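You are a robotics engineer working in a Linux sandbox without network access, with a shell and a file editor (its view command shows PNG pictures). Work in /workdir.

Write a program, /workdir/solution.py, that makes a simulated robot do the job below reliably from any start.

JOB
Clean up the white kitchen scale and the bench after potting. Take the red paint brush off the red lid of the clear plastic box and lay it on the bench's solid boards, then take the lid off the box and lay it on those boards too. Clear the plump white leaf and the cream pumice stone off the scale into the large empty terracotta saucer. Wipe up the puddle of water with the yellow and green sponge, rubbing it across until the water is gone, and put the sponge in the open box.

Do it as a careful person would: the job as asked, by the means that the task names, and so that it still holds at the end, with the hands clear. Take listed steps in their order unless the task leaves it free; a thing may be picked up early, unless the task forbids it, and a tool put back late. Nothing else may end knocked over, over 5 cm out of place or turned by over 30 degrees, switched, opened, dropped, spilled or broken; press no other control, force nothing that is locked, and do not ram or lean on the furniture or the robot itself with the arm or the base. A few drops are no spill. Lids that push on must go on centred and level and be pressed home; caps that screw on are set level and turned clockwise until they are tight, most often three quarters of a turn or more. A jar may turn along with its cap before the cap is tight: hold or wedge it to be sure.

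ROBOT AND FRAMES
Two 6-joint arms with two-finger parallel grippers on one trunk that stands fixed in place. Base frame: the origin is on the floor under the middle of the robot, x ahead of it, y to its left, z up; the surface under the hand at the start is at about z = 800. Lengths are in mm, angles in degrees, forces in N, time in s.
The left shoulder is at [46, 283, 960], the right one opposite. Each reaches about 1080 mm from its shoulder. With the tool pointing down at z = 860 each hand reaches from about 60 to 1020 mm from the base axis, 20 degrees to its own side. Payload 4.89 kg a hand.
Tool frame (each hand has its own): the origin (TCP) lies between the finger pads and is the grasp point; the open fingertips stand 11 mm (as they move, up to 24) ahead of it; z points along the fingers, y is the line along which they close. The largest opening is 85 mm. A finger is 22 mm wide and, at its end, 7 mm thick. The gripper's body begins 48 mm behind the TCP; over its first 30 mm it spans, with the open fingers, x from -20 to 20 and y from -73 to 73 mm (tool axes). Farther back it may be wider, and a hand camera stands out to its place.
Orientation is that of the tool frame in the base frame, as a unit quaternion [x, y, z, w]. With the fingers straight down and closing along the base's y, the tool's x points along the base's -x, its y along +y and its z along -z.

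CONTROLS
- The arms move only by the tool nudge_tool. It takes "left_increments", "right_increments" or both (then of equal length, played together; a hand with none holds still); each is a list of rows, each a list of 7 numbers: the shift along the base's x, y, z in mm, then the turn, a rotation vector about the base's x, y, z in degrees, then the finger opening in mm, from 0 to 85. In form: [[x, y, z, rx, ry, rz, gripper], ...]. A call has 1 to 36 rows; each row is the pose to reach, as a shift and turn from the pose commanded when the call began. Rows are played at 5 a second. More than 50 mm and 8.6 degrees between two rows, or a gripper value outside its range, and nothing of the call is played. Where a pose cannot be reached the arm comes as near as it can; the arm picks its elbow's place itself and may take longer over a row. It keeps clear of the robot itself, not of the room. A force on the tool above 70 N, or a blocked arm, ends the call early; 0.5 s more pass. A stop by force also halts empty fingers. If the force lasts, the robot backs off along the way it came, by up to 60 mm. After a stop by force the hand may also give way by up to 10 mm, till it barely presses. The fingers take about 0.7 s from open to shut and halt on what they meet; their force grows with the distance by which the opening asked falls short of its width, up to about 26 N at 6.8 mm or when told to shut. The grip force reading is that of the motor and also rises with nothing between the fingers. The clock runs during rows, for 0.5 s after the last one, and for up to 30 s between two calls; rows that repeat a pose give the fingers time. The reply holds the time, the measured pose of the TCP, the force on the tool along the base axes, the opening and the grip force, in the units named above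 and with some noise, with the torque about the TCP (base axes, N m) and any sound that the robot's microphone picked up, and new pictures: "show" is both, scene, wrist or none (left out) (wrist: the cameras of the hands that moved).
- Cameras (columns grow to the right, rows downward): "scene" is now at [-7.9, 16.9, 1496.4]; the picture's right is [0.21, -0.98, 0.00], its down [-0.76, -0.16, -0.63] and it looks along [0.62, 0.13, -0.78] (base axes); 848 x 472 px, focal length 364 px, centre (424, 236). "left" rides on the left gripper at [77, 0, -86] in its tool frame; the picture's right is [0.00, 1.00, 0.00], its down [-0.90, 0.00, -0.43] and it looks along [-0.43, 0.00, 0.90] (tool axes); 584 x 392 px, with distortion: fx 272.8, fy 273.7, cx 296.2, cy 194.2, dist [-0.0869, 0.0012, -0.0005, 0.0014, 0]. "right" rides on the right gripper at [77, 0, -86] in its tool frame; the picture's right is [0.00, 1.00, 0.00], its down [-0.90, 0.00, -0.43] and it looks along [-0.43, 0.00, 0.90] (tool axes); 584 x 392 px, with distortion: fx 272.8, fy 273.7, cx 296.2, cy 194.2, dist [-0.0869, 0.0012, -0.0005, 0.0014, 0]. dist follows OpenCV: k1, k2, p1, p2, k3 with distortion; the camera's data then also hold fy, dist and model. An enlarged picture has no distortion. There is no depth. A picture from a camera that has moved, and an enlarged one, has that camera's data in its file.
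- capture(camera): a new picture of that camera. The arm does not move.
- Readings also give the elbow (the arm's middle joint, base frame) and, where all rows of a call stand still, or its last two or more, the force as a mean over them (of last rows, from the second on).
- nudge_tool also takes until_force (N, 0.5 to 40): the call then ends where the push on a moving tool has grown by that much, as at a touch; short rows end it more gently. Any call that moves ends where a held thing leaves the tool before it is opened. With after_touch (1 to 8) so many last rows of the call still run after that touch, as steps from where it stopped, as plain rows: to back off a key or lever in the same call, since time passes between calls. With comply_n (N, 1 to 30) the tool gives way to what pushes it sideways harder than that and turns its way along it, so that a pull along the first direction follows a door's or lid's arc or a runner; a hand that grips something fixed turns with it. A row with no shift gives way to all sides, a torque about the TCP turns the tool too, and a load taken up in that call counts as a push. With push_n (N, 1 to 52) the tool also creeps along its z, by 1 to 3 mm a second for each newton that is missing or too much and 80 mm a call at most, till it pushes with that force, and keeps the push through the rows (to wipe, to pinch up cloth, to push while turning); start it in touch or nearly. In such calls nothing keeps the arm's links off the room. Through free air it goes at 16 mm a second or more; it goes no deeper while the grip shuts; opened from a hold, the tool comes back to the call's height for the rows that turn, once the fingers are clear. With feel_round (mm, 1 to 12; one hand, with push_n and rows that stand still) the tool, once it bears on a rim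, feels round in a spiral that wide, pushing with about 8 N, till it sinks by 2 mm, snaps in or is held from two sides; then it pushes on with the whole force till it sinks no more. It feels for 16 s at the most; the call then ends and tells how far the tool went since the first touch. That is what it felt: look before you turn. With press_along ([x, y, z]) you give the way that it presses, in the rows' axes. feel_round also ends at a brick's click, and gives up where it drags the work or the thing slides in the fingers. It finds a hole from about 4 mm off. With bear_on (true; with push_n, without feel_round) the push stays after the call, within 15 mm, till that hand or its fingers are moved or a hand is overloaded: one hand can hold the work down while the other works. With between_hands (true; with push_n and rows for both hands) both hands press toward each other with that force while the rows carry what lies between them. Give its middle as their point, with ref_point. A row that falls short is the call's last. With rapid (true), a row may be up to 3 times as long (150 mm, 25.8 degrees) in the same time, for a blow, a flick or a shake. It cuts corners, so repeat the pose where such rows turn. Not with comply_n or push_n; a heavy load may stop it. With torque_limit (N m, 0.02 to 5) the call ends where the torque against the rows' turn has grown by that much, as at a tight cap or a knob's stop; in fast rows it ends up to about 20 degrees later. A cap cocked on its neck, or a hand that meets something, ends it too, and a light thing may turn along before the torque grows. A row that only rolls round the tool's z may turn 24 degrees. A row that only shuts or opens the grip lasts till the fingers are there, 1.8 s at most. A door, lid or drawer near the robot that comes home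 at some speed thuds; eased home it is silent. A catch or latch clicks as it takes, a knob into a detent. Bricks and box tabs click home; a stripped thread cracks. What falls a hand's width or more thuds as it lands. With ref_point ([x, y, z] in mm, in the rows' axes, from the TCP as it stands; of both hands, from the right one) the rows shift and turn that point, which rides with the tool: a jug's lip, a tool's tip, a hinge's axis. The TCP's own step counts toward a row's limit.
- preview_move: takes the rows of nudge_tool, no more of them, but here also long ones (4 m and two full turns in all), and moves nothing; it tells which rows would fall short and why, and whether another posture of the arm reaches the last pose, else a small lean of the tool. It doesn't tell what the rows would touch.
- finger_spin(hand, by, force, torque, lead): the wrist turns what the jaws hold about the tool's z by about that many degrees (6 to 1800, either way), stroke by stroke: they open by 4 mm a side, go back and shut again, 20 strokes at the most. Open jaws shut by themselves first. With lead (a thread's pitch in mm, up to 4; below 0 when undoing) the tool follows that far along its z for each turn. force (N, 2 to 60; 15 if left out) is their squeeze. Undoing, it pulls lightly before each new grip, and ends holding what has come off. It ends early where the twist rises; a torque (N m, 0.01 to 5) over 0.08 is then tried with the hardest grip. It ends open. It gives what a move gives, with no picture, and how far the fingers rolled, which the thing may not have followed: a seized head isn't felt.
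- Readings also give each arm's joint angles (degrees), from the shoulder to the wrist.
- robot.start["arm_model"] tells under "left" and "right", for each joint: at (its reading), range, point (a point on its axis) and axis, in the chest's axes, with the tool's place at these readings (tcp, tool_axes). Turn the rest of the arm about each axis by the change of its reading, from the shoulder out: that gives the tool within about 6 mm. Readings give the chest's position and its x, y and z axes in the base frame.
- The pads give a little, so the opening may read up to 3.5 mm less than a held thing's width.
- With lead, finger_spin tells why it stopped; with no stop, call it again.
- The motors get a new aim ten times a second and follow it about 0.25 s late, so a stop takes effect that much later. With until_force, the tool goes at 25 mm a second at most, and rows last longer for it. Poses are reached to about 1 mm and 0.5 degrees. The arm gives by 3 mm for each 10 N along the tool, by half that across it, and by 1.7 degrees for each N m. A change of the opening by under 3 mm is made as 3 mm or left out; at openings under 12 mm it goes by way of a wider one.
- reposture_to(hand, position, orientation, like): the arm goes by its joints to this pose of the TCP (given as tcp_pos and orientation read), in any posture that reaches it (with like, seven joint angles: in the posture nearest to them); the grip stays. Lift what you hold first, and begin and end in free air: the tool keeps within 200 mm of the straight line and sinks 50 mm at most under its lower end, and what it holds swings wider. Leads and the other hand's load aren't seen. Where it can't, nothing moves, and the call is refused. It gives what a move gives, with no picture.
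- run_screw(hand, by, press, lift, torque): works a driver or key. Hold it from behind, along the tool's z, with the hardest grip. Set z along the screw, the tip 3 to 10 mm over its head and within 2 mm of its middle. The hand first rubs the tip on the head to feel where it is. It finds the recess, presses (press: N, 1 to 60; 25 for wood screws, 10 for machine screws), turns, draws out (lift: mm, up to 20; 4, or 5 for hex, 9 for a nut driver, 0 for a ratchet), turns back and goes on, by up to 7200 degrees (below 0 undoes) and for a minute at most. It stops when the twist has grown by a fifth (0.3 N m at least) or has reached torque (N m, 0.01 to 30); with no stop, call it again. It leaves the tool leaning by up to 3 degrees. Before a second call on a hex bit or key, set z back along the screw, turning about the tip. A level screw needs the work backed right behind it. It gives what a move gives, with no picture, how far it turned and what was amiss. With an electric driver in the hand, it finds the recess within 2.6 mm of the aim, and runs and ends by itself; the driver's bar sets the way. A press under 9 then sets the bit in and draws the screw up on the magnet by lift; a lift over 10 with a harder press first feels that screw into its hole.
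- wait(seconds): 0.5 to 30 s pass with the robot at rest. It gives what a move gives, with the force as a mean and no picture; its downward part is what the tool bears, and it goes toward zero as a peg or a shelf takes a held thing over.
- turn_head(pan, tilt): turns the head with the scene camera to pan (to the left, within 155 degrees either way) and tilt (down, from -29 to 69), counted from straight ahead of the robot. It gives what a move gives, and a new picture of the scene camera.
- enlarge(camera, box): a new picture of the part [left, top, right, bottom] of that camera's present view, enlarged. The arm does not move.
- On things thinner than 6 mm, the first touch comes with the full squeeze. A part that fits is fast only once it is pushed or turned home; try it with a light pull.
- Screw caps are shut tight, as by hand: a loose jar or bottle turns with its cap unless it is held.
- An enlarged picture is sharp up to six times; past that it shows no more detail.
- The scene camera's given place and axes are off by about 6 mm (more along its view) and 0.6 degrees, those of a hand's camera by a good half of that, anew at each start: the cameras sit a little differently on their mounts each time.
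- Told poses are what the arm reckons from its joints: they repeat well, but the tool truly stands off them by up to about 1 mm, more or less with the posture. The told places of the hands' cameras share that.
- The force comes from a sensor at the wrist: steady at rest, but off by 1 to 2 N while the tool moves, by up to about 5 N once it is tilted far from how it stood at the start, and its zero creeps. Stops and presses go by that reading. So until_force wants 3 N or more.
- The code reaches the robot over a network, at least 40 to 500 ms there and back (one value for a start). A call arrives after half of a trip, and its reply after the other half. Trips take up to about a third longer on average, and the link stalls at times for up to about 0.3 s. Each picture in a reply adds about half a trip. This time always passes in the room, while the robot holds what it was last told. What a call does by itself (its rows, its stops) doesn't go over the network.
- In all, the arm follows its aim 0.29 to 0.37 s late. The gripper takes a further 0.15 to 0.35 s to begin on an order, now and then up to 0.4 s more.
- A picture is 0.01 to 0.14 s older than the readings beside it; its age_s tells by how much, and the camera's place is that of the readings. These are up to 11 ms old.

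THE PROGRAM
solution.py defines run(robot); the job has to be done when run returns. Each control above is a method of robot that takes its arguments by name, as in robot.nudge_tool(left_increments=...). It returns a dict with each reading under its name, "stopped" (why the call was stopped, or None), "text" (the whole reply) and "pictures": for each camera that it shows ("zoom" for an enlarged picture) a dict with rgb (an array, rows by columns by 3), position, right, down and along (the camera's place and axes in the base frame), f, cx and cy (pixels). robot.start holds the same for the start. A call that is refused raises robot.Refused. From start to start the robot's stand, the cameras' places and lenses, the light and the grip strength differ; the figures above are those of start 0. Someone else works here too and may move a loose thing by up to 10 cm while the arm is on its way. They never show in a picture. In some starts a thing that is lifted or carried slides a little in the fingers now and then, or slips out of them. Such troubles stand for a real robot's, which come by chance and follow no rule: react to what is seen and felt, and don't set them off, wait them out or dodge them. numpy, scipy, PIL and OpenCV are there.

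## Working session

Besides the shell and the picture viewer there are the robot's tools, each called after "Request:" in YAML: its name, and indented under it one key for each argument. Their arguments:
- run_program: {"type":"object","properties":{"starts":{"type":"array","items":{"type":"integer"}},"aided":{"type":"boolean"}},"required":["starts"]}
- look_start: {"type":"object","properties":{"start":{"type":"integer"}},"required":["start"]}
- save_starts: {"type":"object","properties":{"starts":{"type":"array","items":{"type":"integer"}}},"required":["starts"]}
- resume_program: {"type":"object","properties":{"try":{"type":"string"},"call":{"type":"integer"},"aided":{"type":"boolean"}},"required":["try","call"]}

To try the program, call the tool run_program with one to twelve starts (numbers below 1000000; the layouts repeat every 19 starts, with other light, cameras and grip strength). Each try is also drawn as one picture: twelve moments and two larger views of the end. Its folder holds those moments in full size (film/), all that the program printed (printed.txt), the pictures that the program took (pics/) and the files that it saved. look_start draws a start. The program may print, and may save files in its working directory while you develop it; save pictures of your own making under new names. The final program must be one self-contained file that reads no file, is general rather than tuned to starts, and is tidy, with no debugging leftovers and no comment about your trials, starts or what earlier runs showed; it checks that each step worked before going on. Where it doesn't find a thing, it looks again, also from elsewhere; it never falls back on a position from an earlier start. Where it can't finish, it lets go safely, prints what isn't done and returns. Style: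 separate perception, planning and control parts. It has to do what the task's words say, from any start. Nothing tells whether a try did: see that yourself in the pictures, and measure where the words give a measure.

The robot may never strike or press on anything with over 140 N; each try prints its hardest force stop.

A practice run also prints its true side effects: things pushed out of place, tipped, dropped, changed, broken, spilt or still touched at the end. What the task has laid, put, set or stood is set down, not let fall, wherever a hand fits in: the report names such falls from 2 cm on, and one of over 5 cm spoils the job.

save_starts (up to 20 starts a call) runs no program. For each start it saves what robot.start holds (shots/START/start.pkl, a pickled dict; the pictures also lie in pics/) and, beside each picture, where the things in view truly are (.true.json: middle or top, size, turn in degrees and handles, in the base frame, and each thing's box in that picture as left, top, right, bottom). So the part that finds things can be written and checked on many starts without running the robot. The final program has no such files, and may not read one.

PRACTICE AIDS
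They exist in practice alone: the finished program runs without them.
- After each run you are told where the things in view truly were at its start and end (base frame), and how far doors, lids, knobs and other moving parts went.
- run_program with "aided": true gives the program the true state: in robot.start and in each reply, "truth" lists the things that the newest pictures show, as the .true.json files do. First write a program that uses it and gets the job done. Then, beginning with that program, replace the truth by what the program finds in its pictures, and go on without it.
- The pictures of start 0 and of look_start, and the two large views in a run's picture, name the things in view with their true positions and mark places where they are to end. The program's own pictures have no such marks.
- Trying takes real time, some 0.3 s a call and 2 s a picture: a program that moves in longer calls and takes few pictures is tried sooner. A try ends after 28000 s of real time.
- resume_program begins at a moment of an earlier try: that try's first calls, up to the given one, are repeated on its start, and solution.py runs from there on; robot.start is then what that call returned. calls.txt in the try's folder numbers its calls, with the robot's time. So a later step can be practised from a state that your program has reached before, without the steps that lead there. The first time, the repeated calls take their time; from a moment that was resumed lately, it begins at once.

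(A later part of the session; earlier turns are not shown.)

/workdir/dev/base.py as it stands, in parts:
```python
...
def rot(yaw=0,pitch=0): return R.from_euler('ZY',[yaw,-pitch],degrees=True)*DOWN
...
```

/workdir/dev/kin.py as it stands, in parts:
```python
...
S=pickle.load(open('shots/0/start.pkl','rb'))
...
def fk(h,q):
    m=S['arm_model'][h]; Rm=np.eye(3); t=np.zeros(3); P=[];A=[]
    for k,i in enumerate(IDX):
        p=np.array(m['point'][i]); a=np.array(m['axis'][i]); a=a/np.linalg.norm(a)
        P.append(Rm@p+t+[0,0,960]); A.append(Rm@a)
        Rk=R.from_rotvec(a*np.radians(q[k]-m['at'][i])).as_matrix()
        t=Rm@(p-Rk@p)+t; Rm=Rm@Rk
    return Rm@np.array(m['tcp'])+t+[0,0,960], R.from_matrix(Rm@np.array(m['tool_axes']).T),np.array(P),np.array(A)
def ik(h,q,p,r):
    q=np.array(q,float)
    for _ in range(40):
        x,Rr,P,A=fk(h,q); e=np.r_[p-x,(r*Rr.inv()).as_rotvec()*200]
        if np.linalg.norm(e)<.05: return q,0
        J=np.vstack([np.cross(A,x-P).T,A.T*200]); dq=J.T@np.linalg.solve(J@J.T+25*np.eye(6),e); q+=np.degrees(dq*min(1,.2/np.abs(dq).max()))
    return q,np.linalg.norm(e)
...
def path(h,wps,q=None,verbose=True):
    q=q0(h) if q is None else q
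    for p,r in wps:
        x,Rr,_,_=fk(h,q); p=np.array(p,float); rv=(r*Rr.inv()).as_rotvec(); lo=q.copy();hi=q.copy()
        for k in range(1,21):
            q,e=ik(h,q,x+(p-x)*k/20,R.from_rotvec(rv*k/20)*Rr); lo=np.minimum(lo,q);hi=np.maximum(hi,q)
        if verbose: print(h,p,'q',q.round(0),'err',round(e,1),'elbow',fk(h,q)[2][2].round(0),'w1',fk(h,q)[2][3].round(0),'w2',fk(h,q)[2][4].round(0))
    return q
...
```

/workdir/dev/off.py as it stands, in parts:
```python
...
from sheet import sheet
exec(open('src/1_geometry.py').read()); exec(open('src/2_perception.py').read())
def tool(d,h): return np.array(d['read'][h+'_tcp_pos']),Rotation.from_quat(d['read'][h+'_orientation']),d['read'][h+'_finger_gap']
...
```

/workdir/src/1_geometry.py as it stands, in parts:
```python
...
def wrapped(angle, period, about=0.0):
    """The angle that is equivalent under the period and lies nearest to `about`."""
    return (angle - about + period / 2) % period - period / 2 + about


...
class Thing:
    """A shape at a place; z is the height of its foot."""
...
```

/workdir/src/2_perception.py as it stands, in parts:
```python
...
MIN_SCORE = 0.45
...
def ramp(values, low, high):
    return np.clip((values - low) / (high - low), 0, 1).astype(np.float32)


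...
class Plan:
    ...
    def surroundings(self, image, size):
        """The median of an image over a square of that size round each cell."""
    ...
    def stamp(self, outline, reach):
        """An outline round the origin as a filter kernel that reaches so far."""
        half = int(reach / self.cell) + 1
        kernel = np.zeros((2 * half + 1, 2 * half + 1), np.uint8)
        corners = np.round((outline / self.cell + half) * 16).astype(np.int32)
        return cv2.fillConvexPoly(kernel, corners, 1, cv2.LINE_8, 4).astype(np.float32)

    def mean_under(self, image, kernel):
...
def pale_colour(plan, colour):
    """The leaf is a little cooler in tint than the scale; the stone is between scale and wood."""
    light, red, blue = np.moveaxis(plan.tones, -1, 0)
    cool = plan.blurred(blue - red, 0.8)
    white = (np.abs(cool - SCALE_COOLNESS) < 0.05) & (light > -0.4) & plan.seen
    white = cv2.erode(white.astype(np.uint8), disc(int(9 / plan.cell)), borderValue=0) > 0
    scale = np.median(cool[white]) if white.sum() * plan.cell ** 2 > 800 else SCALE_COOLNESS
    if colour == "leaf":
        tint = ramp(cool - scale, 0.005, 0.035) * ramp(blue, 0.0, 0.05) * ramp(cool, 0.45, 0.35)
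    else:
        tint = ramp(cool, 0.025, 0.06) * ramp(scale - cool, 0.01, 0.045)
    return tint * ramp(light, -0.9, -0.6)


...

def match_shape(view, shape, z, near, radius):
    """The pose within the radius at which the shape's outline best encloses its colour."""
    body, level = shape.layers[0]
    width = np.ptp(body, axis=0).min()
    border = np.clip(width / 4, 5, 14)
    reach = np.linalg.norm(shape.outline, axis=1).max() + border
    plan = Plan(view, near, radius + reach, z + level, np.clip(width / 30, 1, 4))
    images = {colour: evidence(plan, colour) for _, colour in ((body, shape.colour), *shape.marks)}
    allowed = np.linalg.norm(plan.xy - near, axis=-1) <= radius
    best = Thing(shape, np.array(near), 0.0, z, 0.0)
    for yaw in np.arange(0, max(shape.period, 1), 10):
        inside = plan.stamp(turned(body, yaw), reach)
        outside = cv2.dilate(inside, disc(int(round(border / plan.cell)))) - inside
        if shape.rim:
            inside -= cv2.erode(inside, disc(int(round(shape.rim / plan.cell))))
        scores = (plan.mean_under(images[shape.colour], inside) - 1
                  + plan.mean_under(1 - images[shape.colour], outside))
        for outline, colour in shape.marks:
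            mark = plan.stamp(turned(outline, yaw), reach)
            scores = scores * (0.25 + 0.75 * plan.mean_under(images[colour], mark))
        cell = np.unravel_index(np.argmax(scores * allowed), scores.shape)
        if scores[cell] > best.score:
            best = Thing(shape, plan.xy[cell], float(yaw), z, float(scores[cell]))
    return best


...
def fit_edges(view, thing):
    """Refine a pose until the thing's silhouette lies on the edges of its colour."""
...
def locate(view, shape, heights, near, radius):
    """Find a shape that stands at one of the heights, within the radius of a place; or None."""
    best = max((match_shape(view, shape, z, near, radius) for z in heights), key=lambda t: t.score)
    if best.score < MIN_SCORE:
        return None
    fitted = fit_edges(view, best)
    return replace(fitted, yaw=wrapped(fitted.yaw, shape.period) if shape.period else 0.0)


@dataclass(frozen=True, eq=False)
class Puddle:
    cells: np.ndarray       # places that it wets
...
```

View /workdir/viz/a.png

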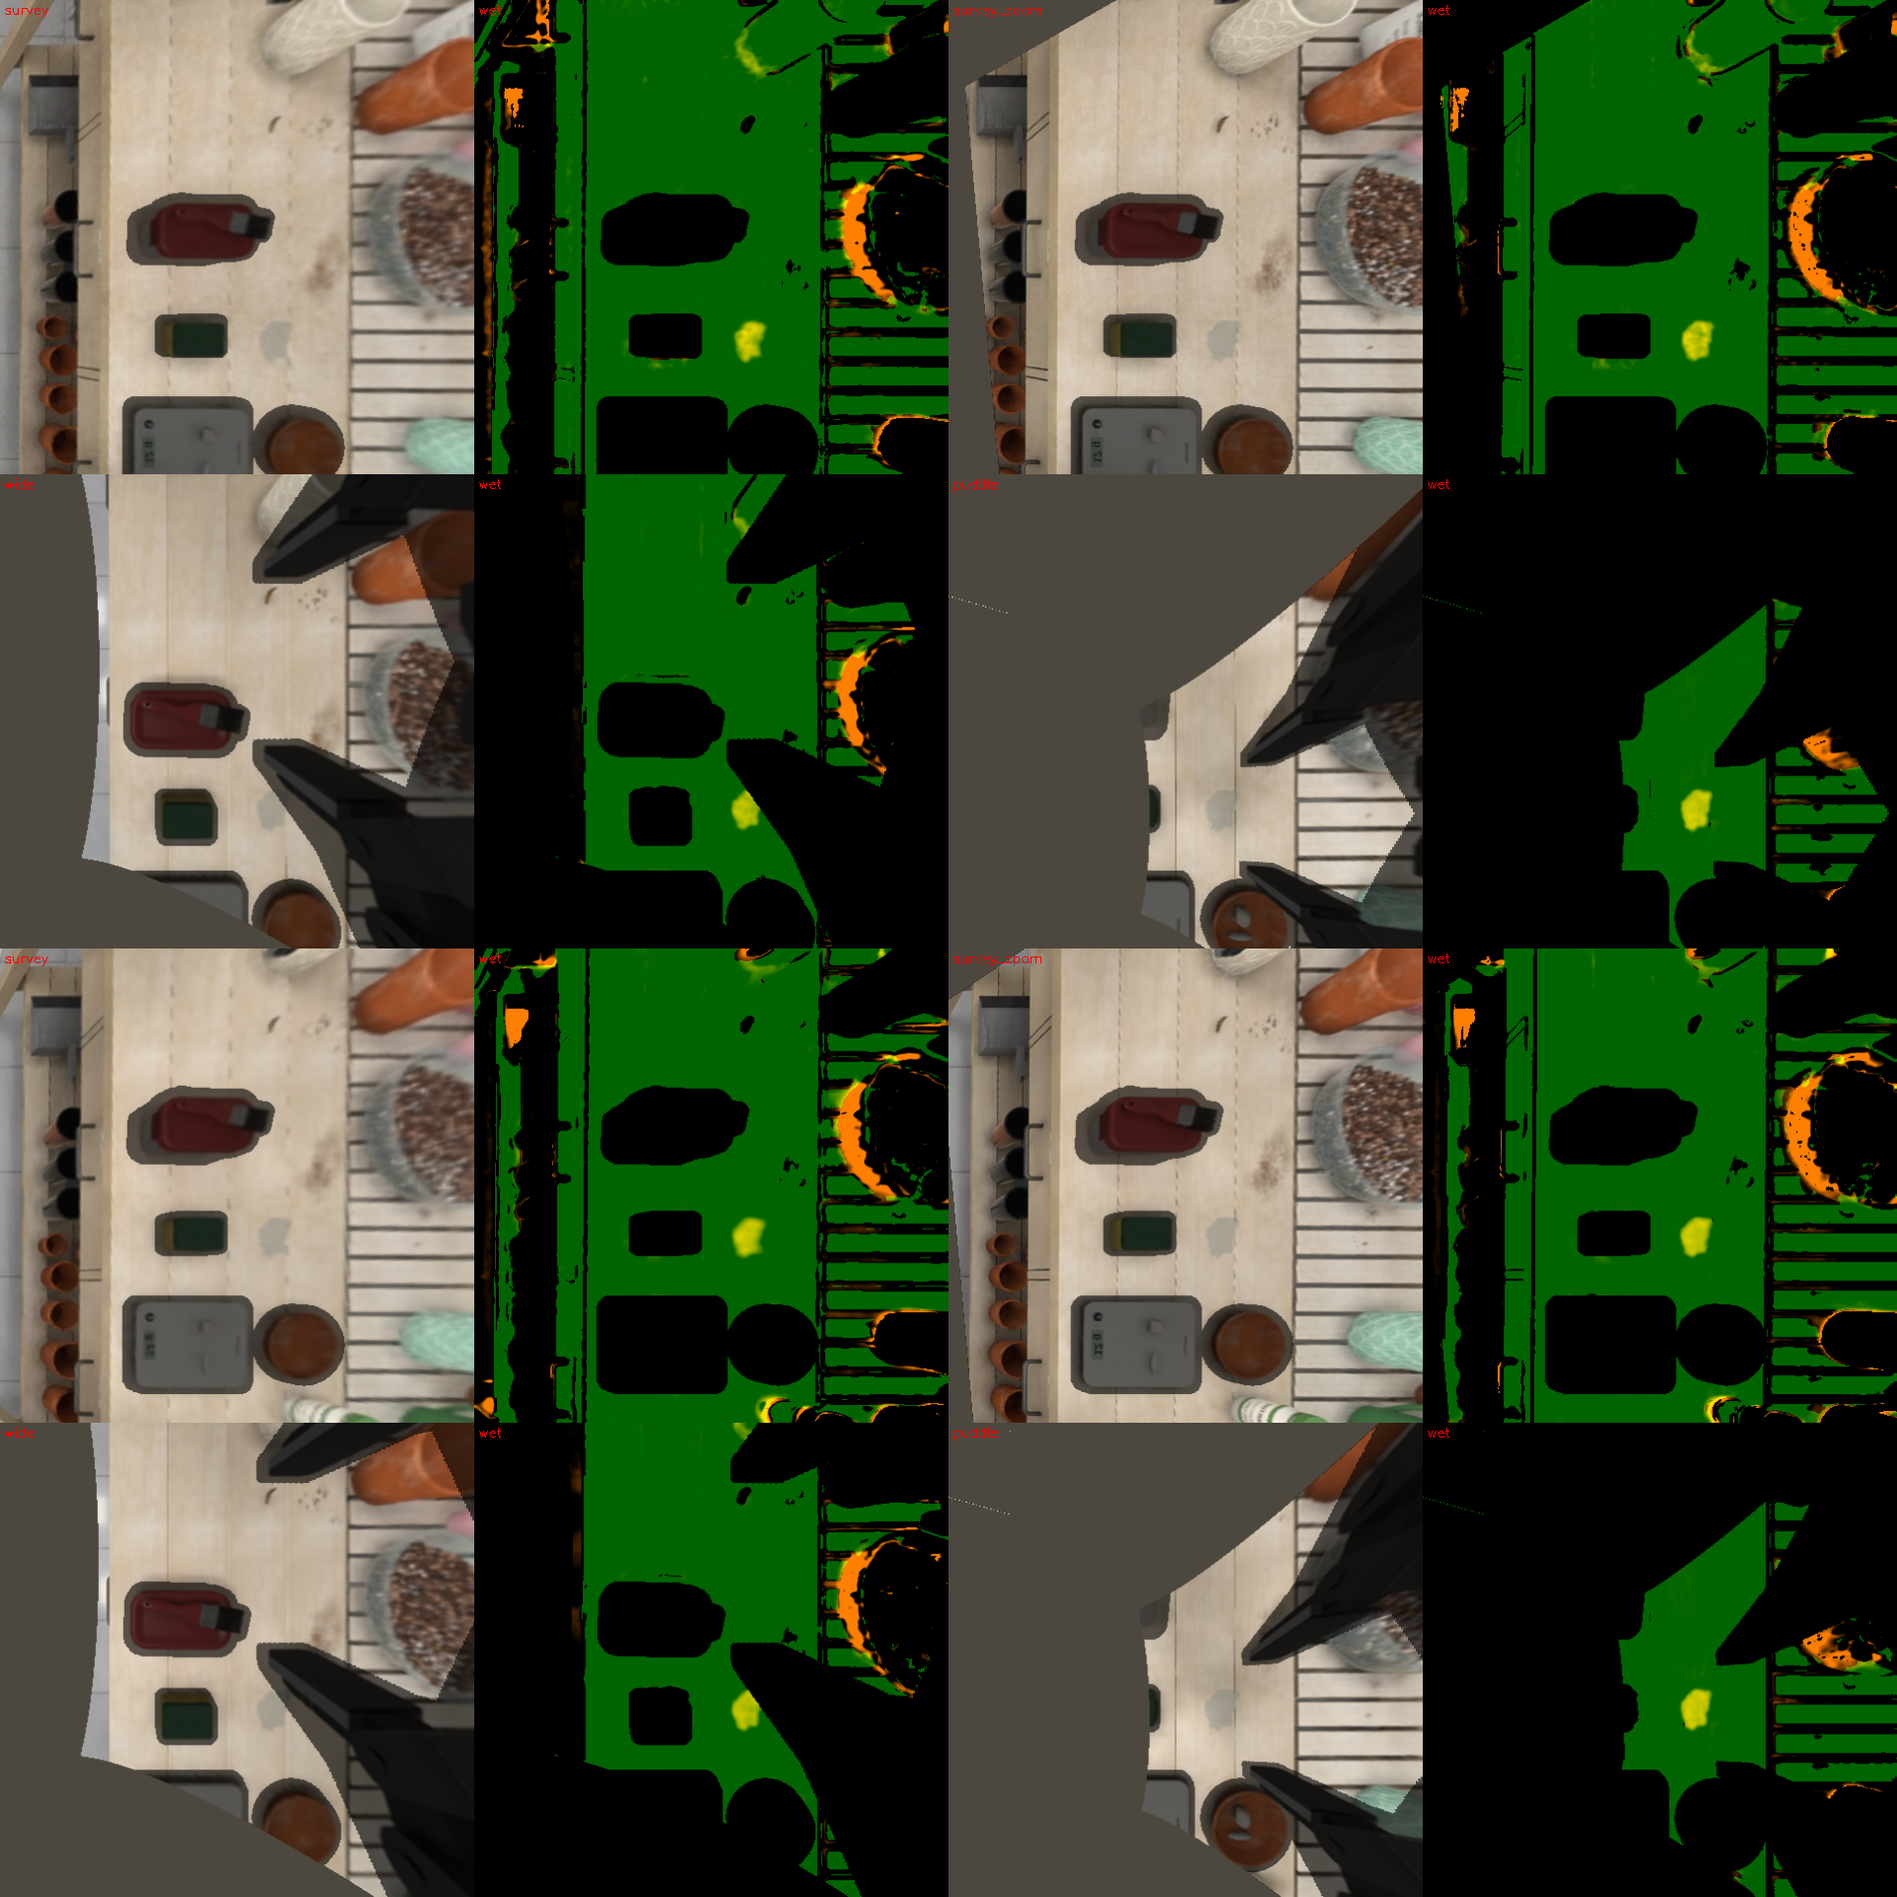

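```bash
cd /workdir && python3 - <<'E'
p=open('src/2_perception.py').read()
p=p.replace('''    return tint * ramp(light, -0.9, -0.6)
''','''    on_terracotta = ramp(plan.surroundings(cool, 55), -0.3, -0.5) * ramp(cool, -0.6, -0.2)
    return np.maximum(tint, on_terracotta) * ramp(light, -1.1, -0.8)
''')
p=p.replace('''        kernel = np.zeros((2 * half + 1, 2 * half + 1), np.uint8)
        corners = np.round((outline / self.cell + half) * 16).astype(np.int32)
        return cv2.fillConvexPoly(kernel, corners, 1, cv2.LINE_8, 4).astype(np.float32)
''','''        size = 2 * half + 1
        corners = np.round((outline / self.cell + half) * 5 + 2).astype(np.int32)
        fine = cv2.fillConvexPoly(np.zeros((5 * size, 5 * size), np.float32), corners, 1)
        return cv2.resize(fine, (size, size), interpolation=cv2.INTER_AREA)
''')
p=p.replace('def match_shape(view, shape, z, near, radius):','def match_shape(view, shape, z, near, radius, yaws):')
p=p.replace('for yaw in np.arange(0, max(shape.period, 1), 10):','for yaw in yaws:')
p=p.replace('np.clip(width / 30, 1, 4))','np.clip(min(width / 30, radius / 50), 1, 5))')
a=p.index('    best = max((match_shape'); b=p.index('@dataclass(frozen=True, eq=False)\nclass Puddle')
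p=p[:a]+'''    yaws = np.arange(0, max(shape.period, 1), 7.5)
    found = []
    for z in heights:
        rough = match_shape(view, shape, z, near, radius, yaws)
        if rough.score > MIN_SCORE / 2:
            fine = fit_edges(view, rough)
            score = match_shape(view, shape, z, fine.xy, 1.0, [fine.yaw]).score
            yaw = wrapped(fine.yaw, shape.period) if shape.period else 0.0
            found.append(Thing(shape, fine.xy, yaw, z, score))
    return max((t for t in found if t.score >= MIN_SCORE), key=lambda t: t.score, default=None)


'''+p[b:]
open('src/2_perception.py','w').write(p)
E
python3 dev/t5.py leaf stone sponge > viz/t5.txt & python3 dev/t5.py box brush sauc | tail -n +5; wait; tail -n +5 viz/t5.txt
```

```text
ings box lid_bench     0.9  -0.8   -1 0.50  | -1.4   0.3   -1 0.51  |      none             | -0.8   2.6   -1 0.47  
ings box box_open      0.6  -1.5   -1 0.55  | -1.0  -0.6    0 0.55  |  0.8  -0.6   -0 0.54  
ings box over_box      2.4  -1.7   -0 0.56  |  0.2   1.0    1 0.56  |  0.6  -2.1   -2 0.55  
ings box end           3.0   0.4   -0 0.60  | -1.0  -0.8   -0 0.55  | -0.5  -0.6    0 0.56  
nt brush wide         -1.0  -4.1    1 0.87  | -3.7  -3.1    2 0.89  | -1.2  -2.3    0 0.90  | -1.4   0.2    1 0.89  
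nt brush lid           2.6  -1.8    0 0.74  |  1.2  -0.2    1 0.71  |  2.1  -1.0    0 0.73  |  1.8   0.3    1 0.75  
nt brush brush         0.8  -1.0   -1 0.86  |  0.5  -0.5   -0 0.82  | -0.6  -0.9   -1 0.88  | -0.1   0.3   -1 0.88  
nt brush brush_bench   0.7  -1.5   -1 0.89  | -1.2  -0.3   -0 0.90  |  0.0  -0.7   -1 0.87  |  0.4   0.9   -1 0.90  
nt brush lid2         -0.2  -4.3    1 0.63  | -1.0  -1.8    2 0.65  | -0.1  -2.8    2 0.58  |  0.5   1.0    1 0.67  
t saucer survey        3.5  11.0    0 0.76  | 18.3   9.1    0 0.72  | -3.1  -2.9    0 0.76  | -9.7  -0.8    0 0.66  
t saucer scale_wide   -2.3  -0.8    0 0.88  | -1.9  -0.9    0 0.88  | -5.3  -0.5    0 0.87  | -0.8   0.0    0 0.88  
t saucer coc_carry    -0.5  -0.5    0 0.84  | -0.7   0.3    0 0.84  | -1.4   0.5    0 0.84  | -0.2   0.5    0 0.86  
t saucer pum_carry    -0.5  -0.6    0 0.73  | -0.6   0.2    0 0.73  | -1.5   0.1    0 0.72  
t saucer saucer       -0.7  -0.4    0 0.82  | -1.2  -0.1    0 0.82  | -2.6   0.1    0 0.81  
ant leaf scale_wide   -0.4  -1.3    0 0.68  | -0.5  -1.6    2 0.70  |      none             |  0.6   0.8    2 0.71  
ant leaf scale         0.6   0.1    1 0.73  |  0.4  -0.0    1 0.77  | -0.8   0.9    2 0.61  |  0.4   1.2    2 0.72  
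ant leaf scale_zoom    1.1   0.8    2 0.79  |  0.3   0.9    2 0.77  | -0.2   1.3    2 0.75  |  1.5   2.3    1 0.77  
ant leaf coc_near     -1.8   0.5    4 0.52  | -2.1   0.7    2 0.69  |  1.0   0.7    4 0.55  | -0.1  -0.6    4 0.63  
ant leaf coc_zoom     -1.4   0.8    4 0.69  | -2.2   2.0    6 0.65  |  0.7   1.2    6 0.54  | -0.1  -0.8    6 0.60  
ant leaf saucer       -0.8   0.0   -1 0.86  | -1.7  -0.5    0 0.91  | -2.8   0.5   -1 0.86  
ce stone scale_wide   -2.6  -1.0    9 0.78  | -1.8  -1.7    8 0.79  | -4.7  -0.0    7 0.79  | -2.3   0.4    5 0.79  
ce stone scale        -2.3  -0.7   17 0.84  | -2.0  -0.5   16 0.84  | -4.5   0.4   21 0.79  | -3.1   0.5   17 0.83  
ce stone scale_zoom   -1.8  -0.1   18 0.83  | -1.7  -0.2   13 0.84  | -4.1   0.7   16 0.81  | -2.6   1.1   16 0.82  
ce stone pum_near     -2.9  -1.0   11 0.84  | -2.9  -0.9   20 0.90  | -5.4  -0.8   13 0.73  
ce stone pum_zoom     -2.8  -1.0   20 0.83  | -2.9  -0.5   19 0.88  | -4.6   0.1   10 0.70  
ce stone saucer       -6.6  -1.7   15 0.76  | -6.2  -0.7   19 0.79  | -8.1  -0.6   18 0.75  
sponge   survey        2.3   7.9    1 0.82  | 14.4   3.0    2 0.79  |  2.7   1.3   -0 0.83  |-11.5  -2.3    0 0.83  
sponge   wide          1.9  -2.6   -0 0.74  | -1.5  -0.7   -0 0.76  |  1.4  -0.5   -0 0.75  | -0.2   2.9    0 0.74  
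sponge   lid           1.3  -1.1   -0 0.73  | -1.4  -0.4   -0 0.74  |  1.2   0.1   -0 0.73  | -0.2   2.2    0 0.71  
sponge   scale_wide    0.7  -2.0    0 0.75  |  1.2  -3.5    0 0.75  | -1.6  -0.2    0 0.77  | -0.7   0.6   -0 0.75  
sponge   sponge        2.6   0.1   -1 0.87  |  0.4   0.4   -1 0.89  |  1.5   0.4   -1 0.88  
sponge   sponge_near   1.3  -1.3    0 0.78  | -1.4  -0.1    0 0.81  | -0.1  -0.7   -0 0.79  
```

```bash
cd /workdir && grep -a "fall short" runs/012_start0/printed.txt | cut -c1-900; cat > dev/t8.py <<'E'
import sys; sys.path.insert(0,'dev')
from kin import *
def P(c,d,z): return [c[0]-d,c[1],z]
for c in ((650,-200),(650,-300),(650,-400),(750,-300),(720,-370),(800,-250),(620,-100),(700,-350)):
    q=path('left',[([480,330,1100],rot(0)),([520,c[1]+200,1000],rot(-90)),(P(c,150,1000),rot(-170)),(P(c,150,900),rot(-180,-65)),(P(c,115,848),rot(-180,-65))],verbose=False)
    q,e=ik('left',q,np.array(P(c,52,820.)),rot(-180,-65)); print(c,q.round(),round(e,1), 'w1',fk('left',q)[2][3].round(),'w2',fk('left',q)[2][4].round())
print(S['arm_model']['left']['range'])
E
python3 dev/t8.py
```

```text
{'stopped': None, 'text': 'left hand would fall short: row 1 (row 1: joint 3 at its end (1 is at the shoulder); short by 57.0 mm and 0.0 degrees; another posture of the arm reaches the last pose)', 'left hand would fall short': 'row 1 (row 1: joint 3 at its end (1 is at the shoulder); short by 57.0 mm and 0.0 degrees; another posture of the arm reaches the last pose)', 'truth': [{'name': 'paint brush', 'centre': [667.0, -215.0, 872.0], 'size': [165.0, 38.0, 12.0], 'yaw': 11.0, 'tilt': 1, 'foot_top_z': [866.0, 879.0], 'handles': [[620.0, -224.0, 872.0]]}, {'name': 'potting bench', 'top': [760.0, -200.0, 800.0], 'size': [1680.0, 450.0], 'yaw': -90.0}, {'name': 'cuttings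 box', 'centre': [650.0, -200.0, 830.0], 'size': [162.0, 90.0, 61.0], 'yaw': 1.0, 'tilt': 0, 'foot_top_z': [800.0, 861.0]}, {'name': 'cocoon plant leaf', 'centre': [691.0, 255.0, 823.0], 'size': [47.0, 10.0, 12.0], 'yaw': -9
(650, -200) [  52.   64.   78.  195.  135. -152.] 0 w1 [441. -74. 842.] w2 [ 341. -153.  842.]
(650, -300) [  56.   72.   56.  178.  139. -148.] 0 w1 [ 449. -176.  846.] w2 [ 343. -246.  846.]
(650, -400) [  60.  106.  -16.  136.  142. -144.] 0 w1 [ 455. -277.  849.] w2 [ 345. -341.  849.]
(750, -300) [  51.  117.  -38.  133.  134. -153.] 0 w1 [ 539. -174.  842.] w2 [ 441. -254.  842.]
(720, -370) [  55.  102.   -8.  145.  138. -149.] 0 w1 [ 517. -245.  845.] w2 [ 412. -318.  845.]
(800, -250) [  46.  120.  -43.  133.  130. -157.] 0 w1 [ 581. -121.  839.] w2 [ 490. -210.  839.]
(620, -100) [  48.   57.   98.  210.  132. -155.] 0 w1 [405.  28. 840.] w2 [310. -58. 840.]
(700, -350) [  55.   84.   31.  165.  138. -149.] 0 w1 [ 497. -226.  845.] w2 [ 393. -298.  845.]
[[-170.0, 170.0], [-95.0, 112.0], [0.0, 0.0], [2.0, 164.0], [-66.0, 273.0], [-170.0, 170.0], [-175.0, 175.0]]
```

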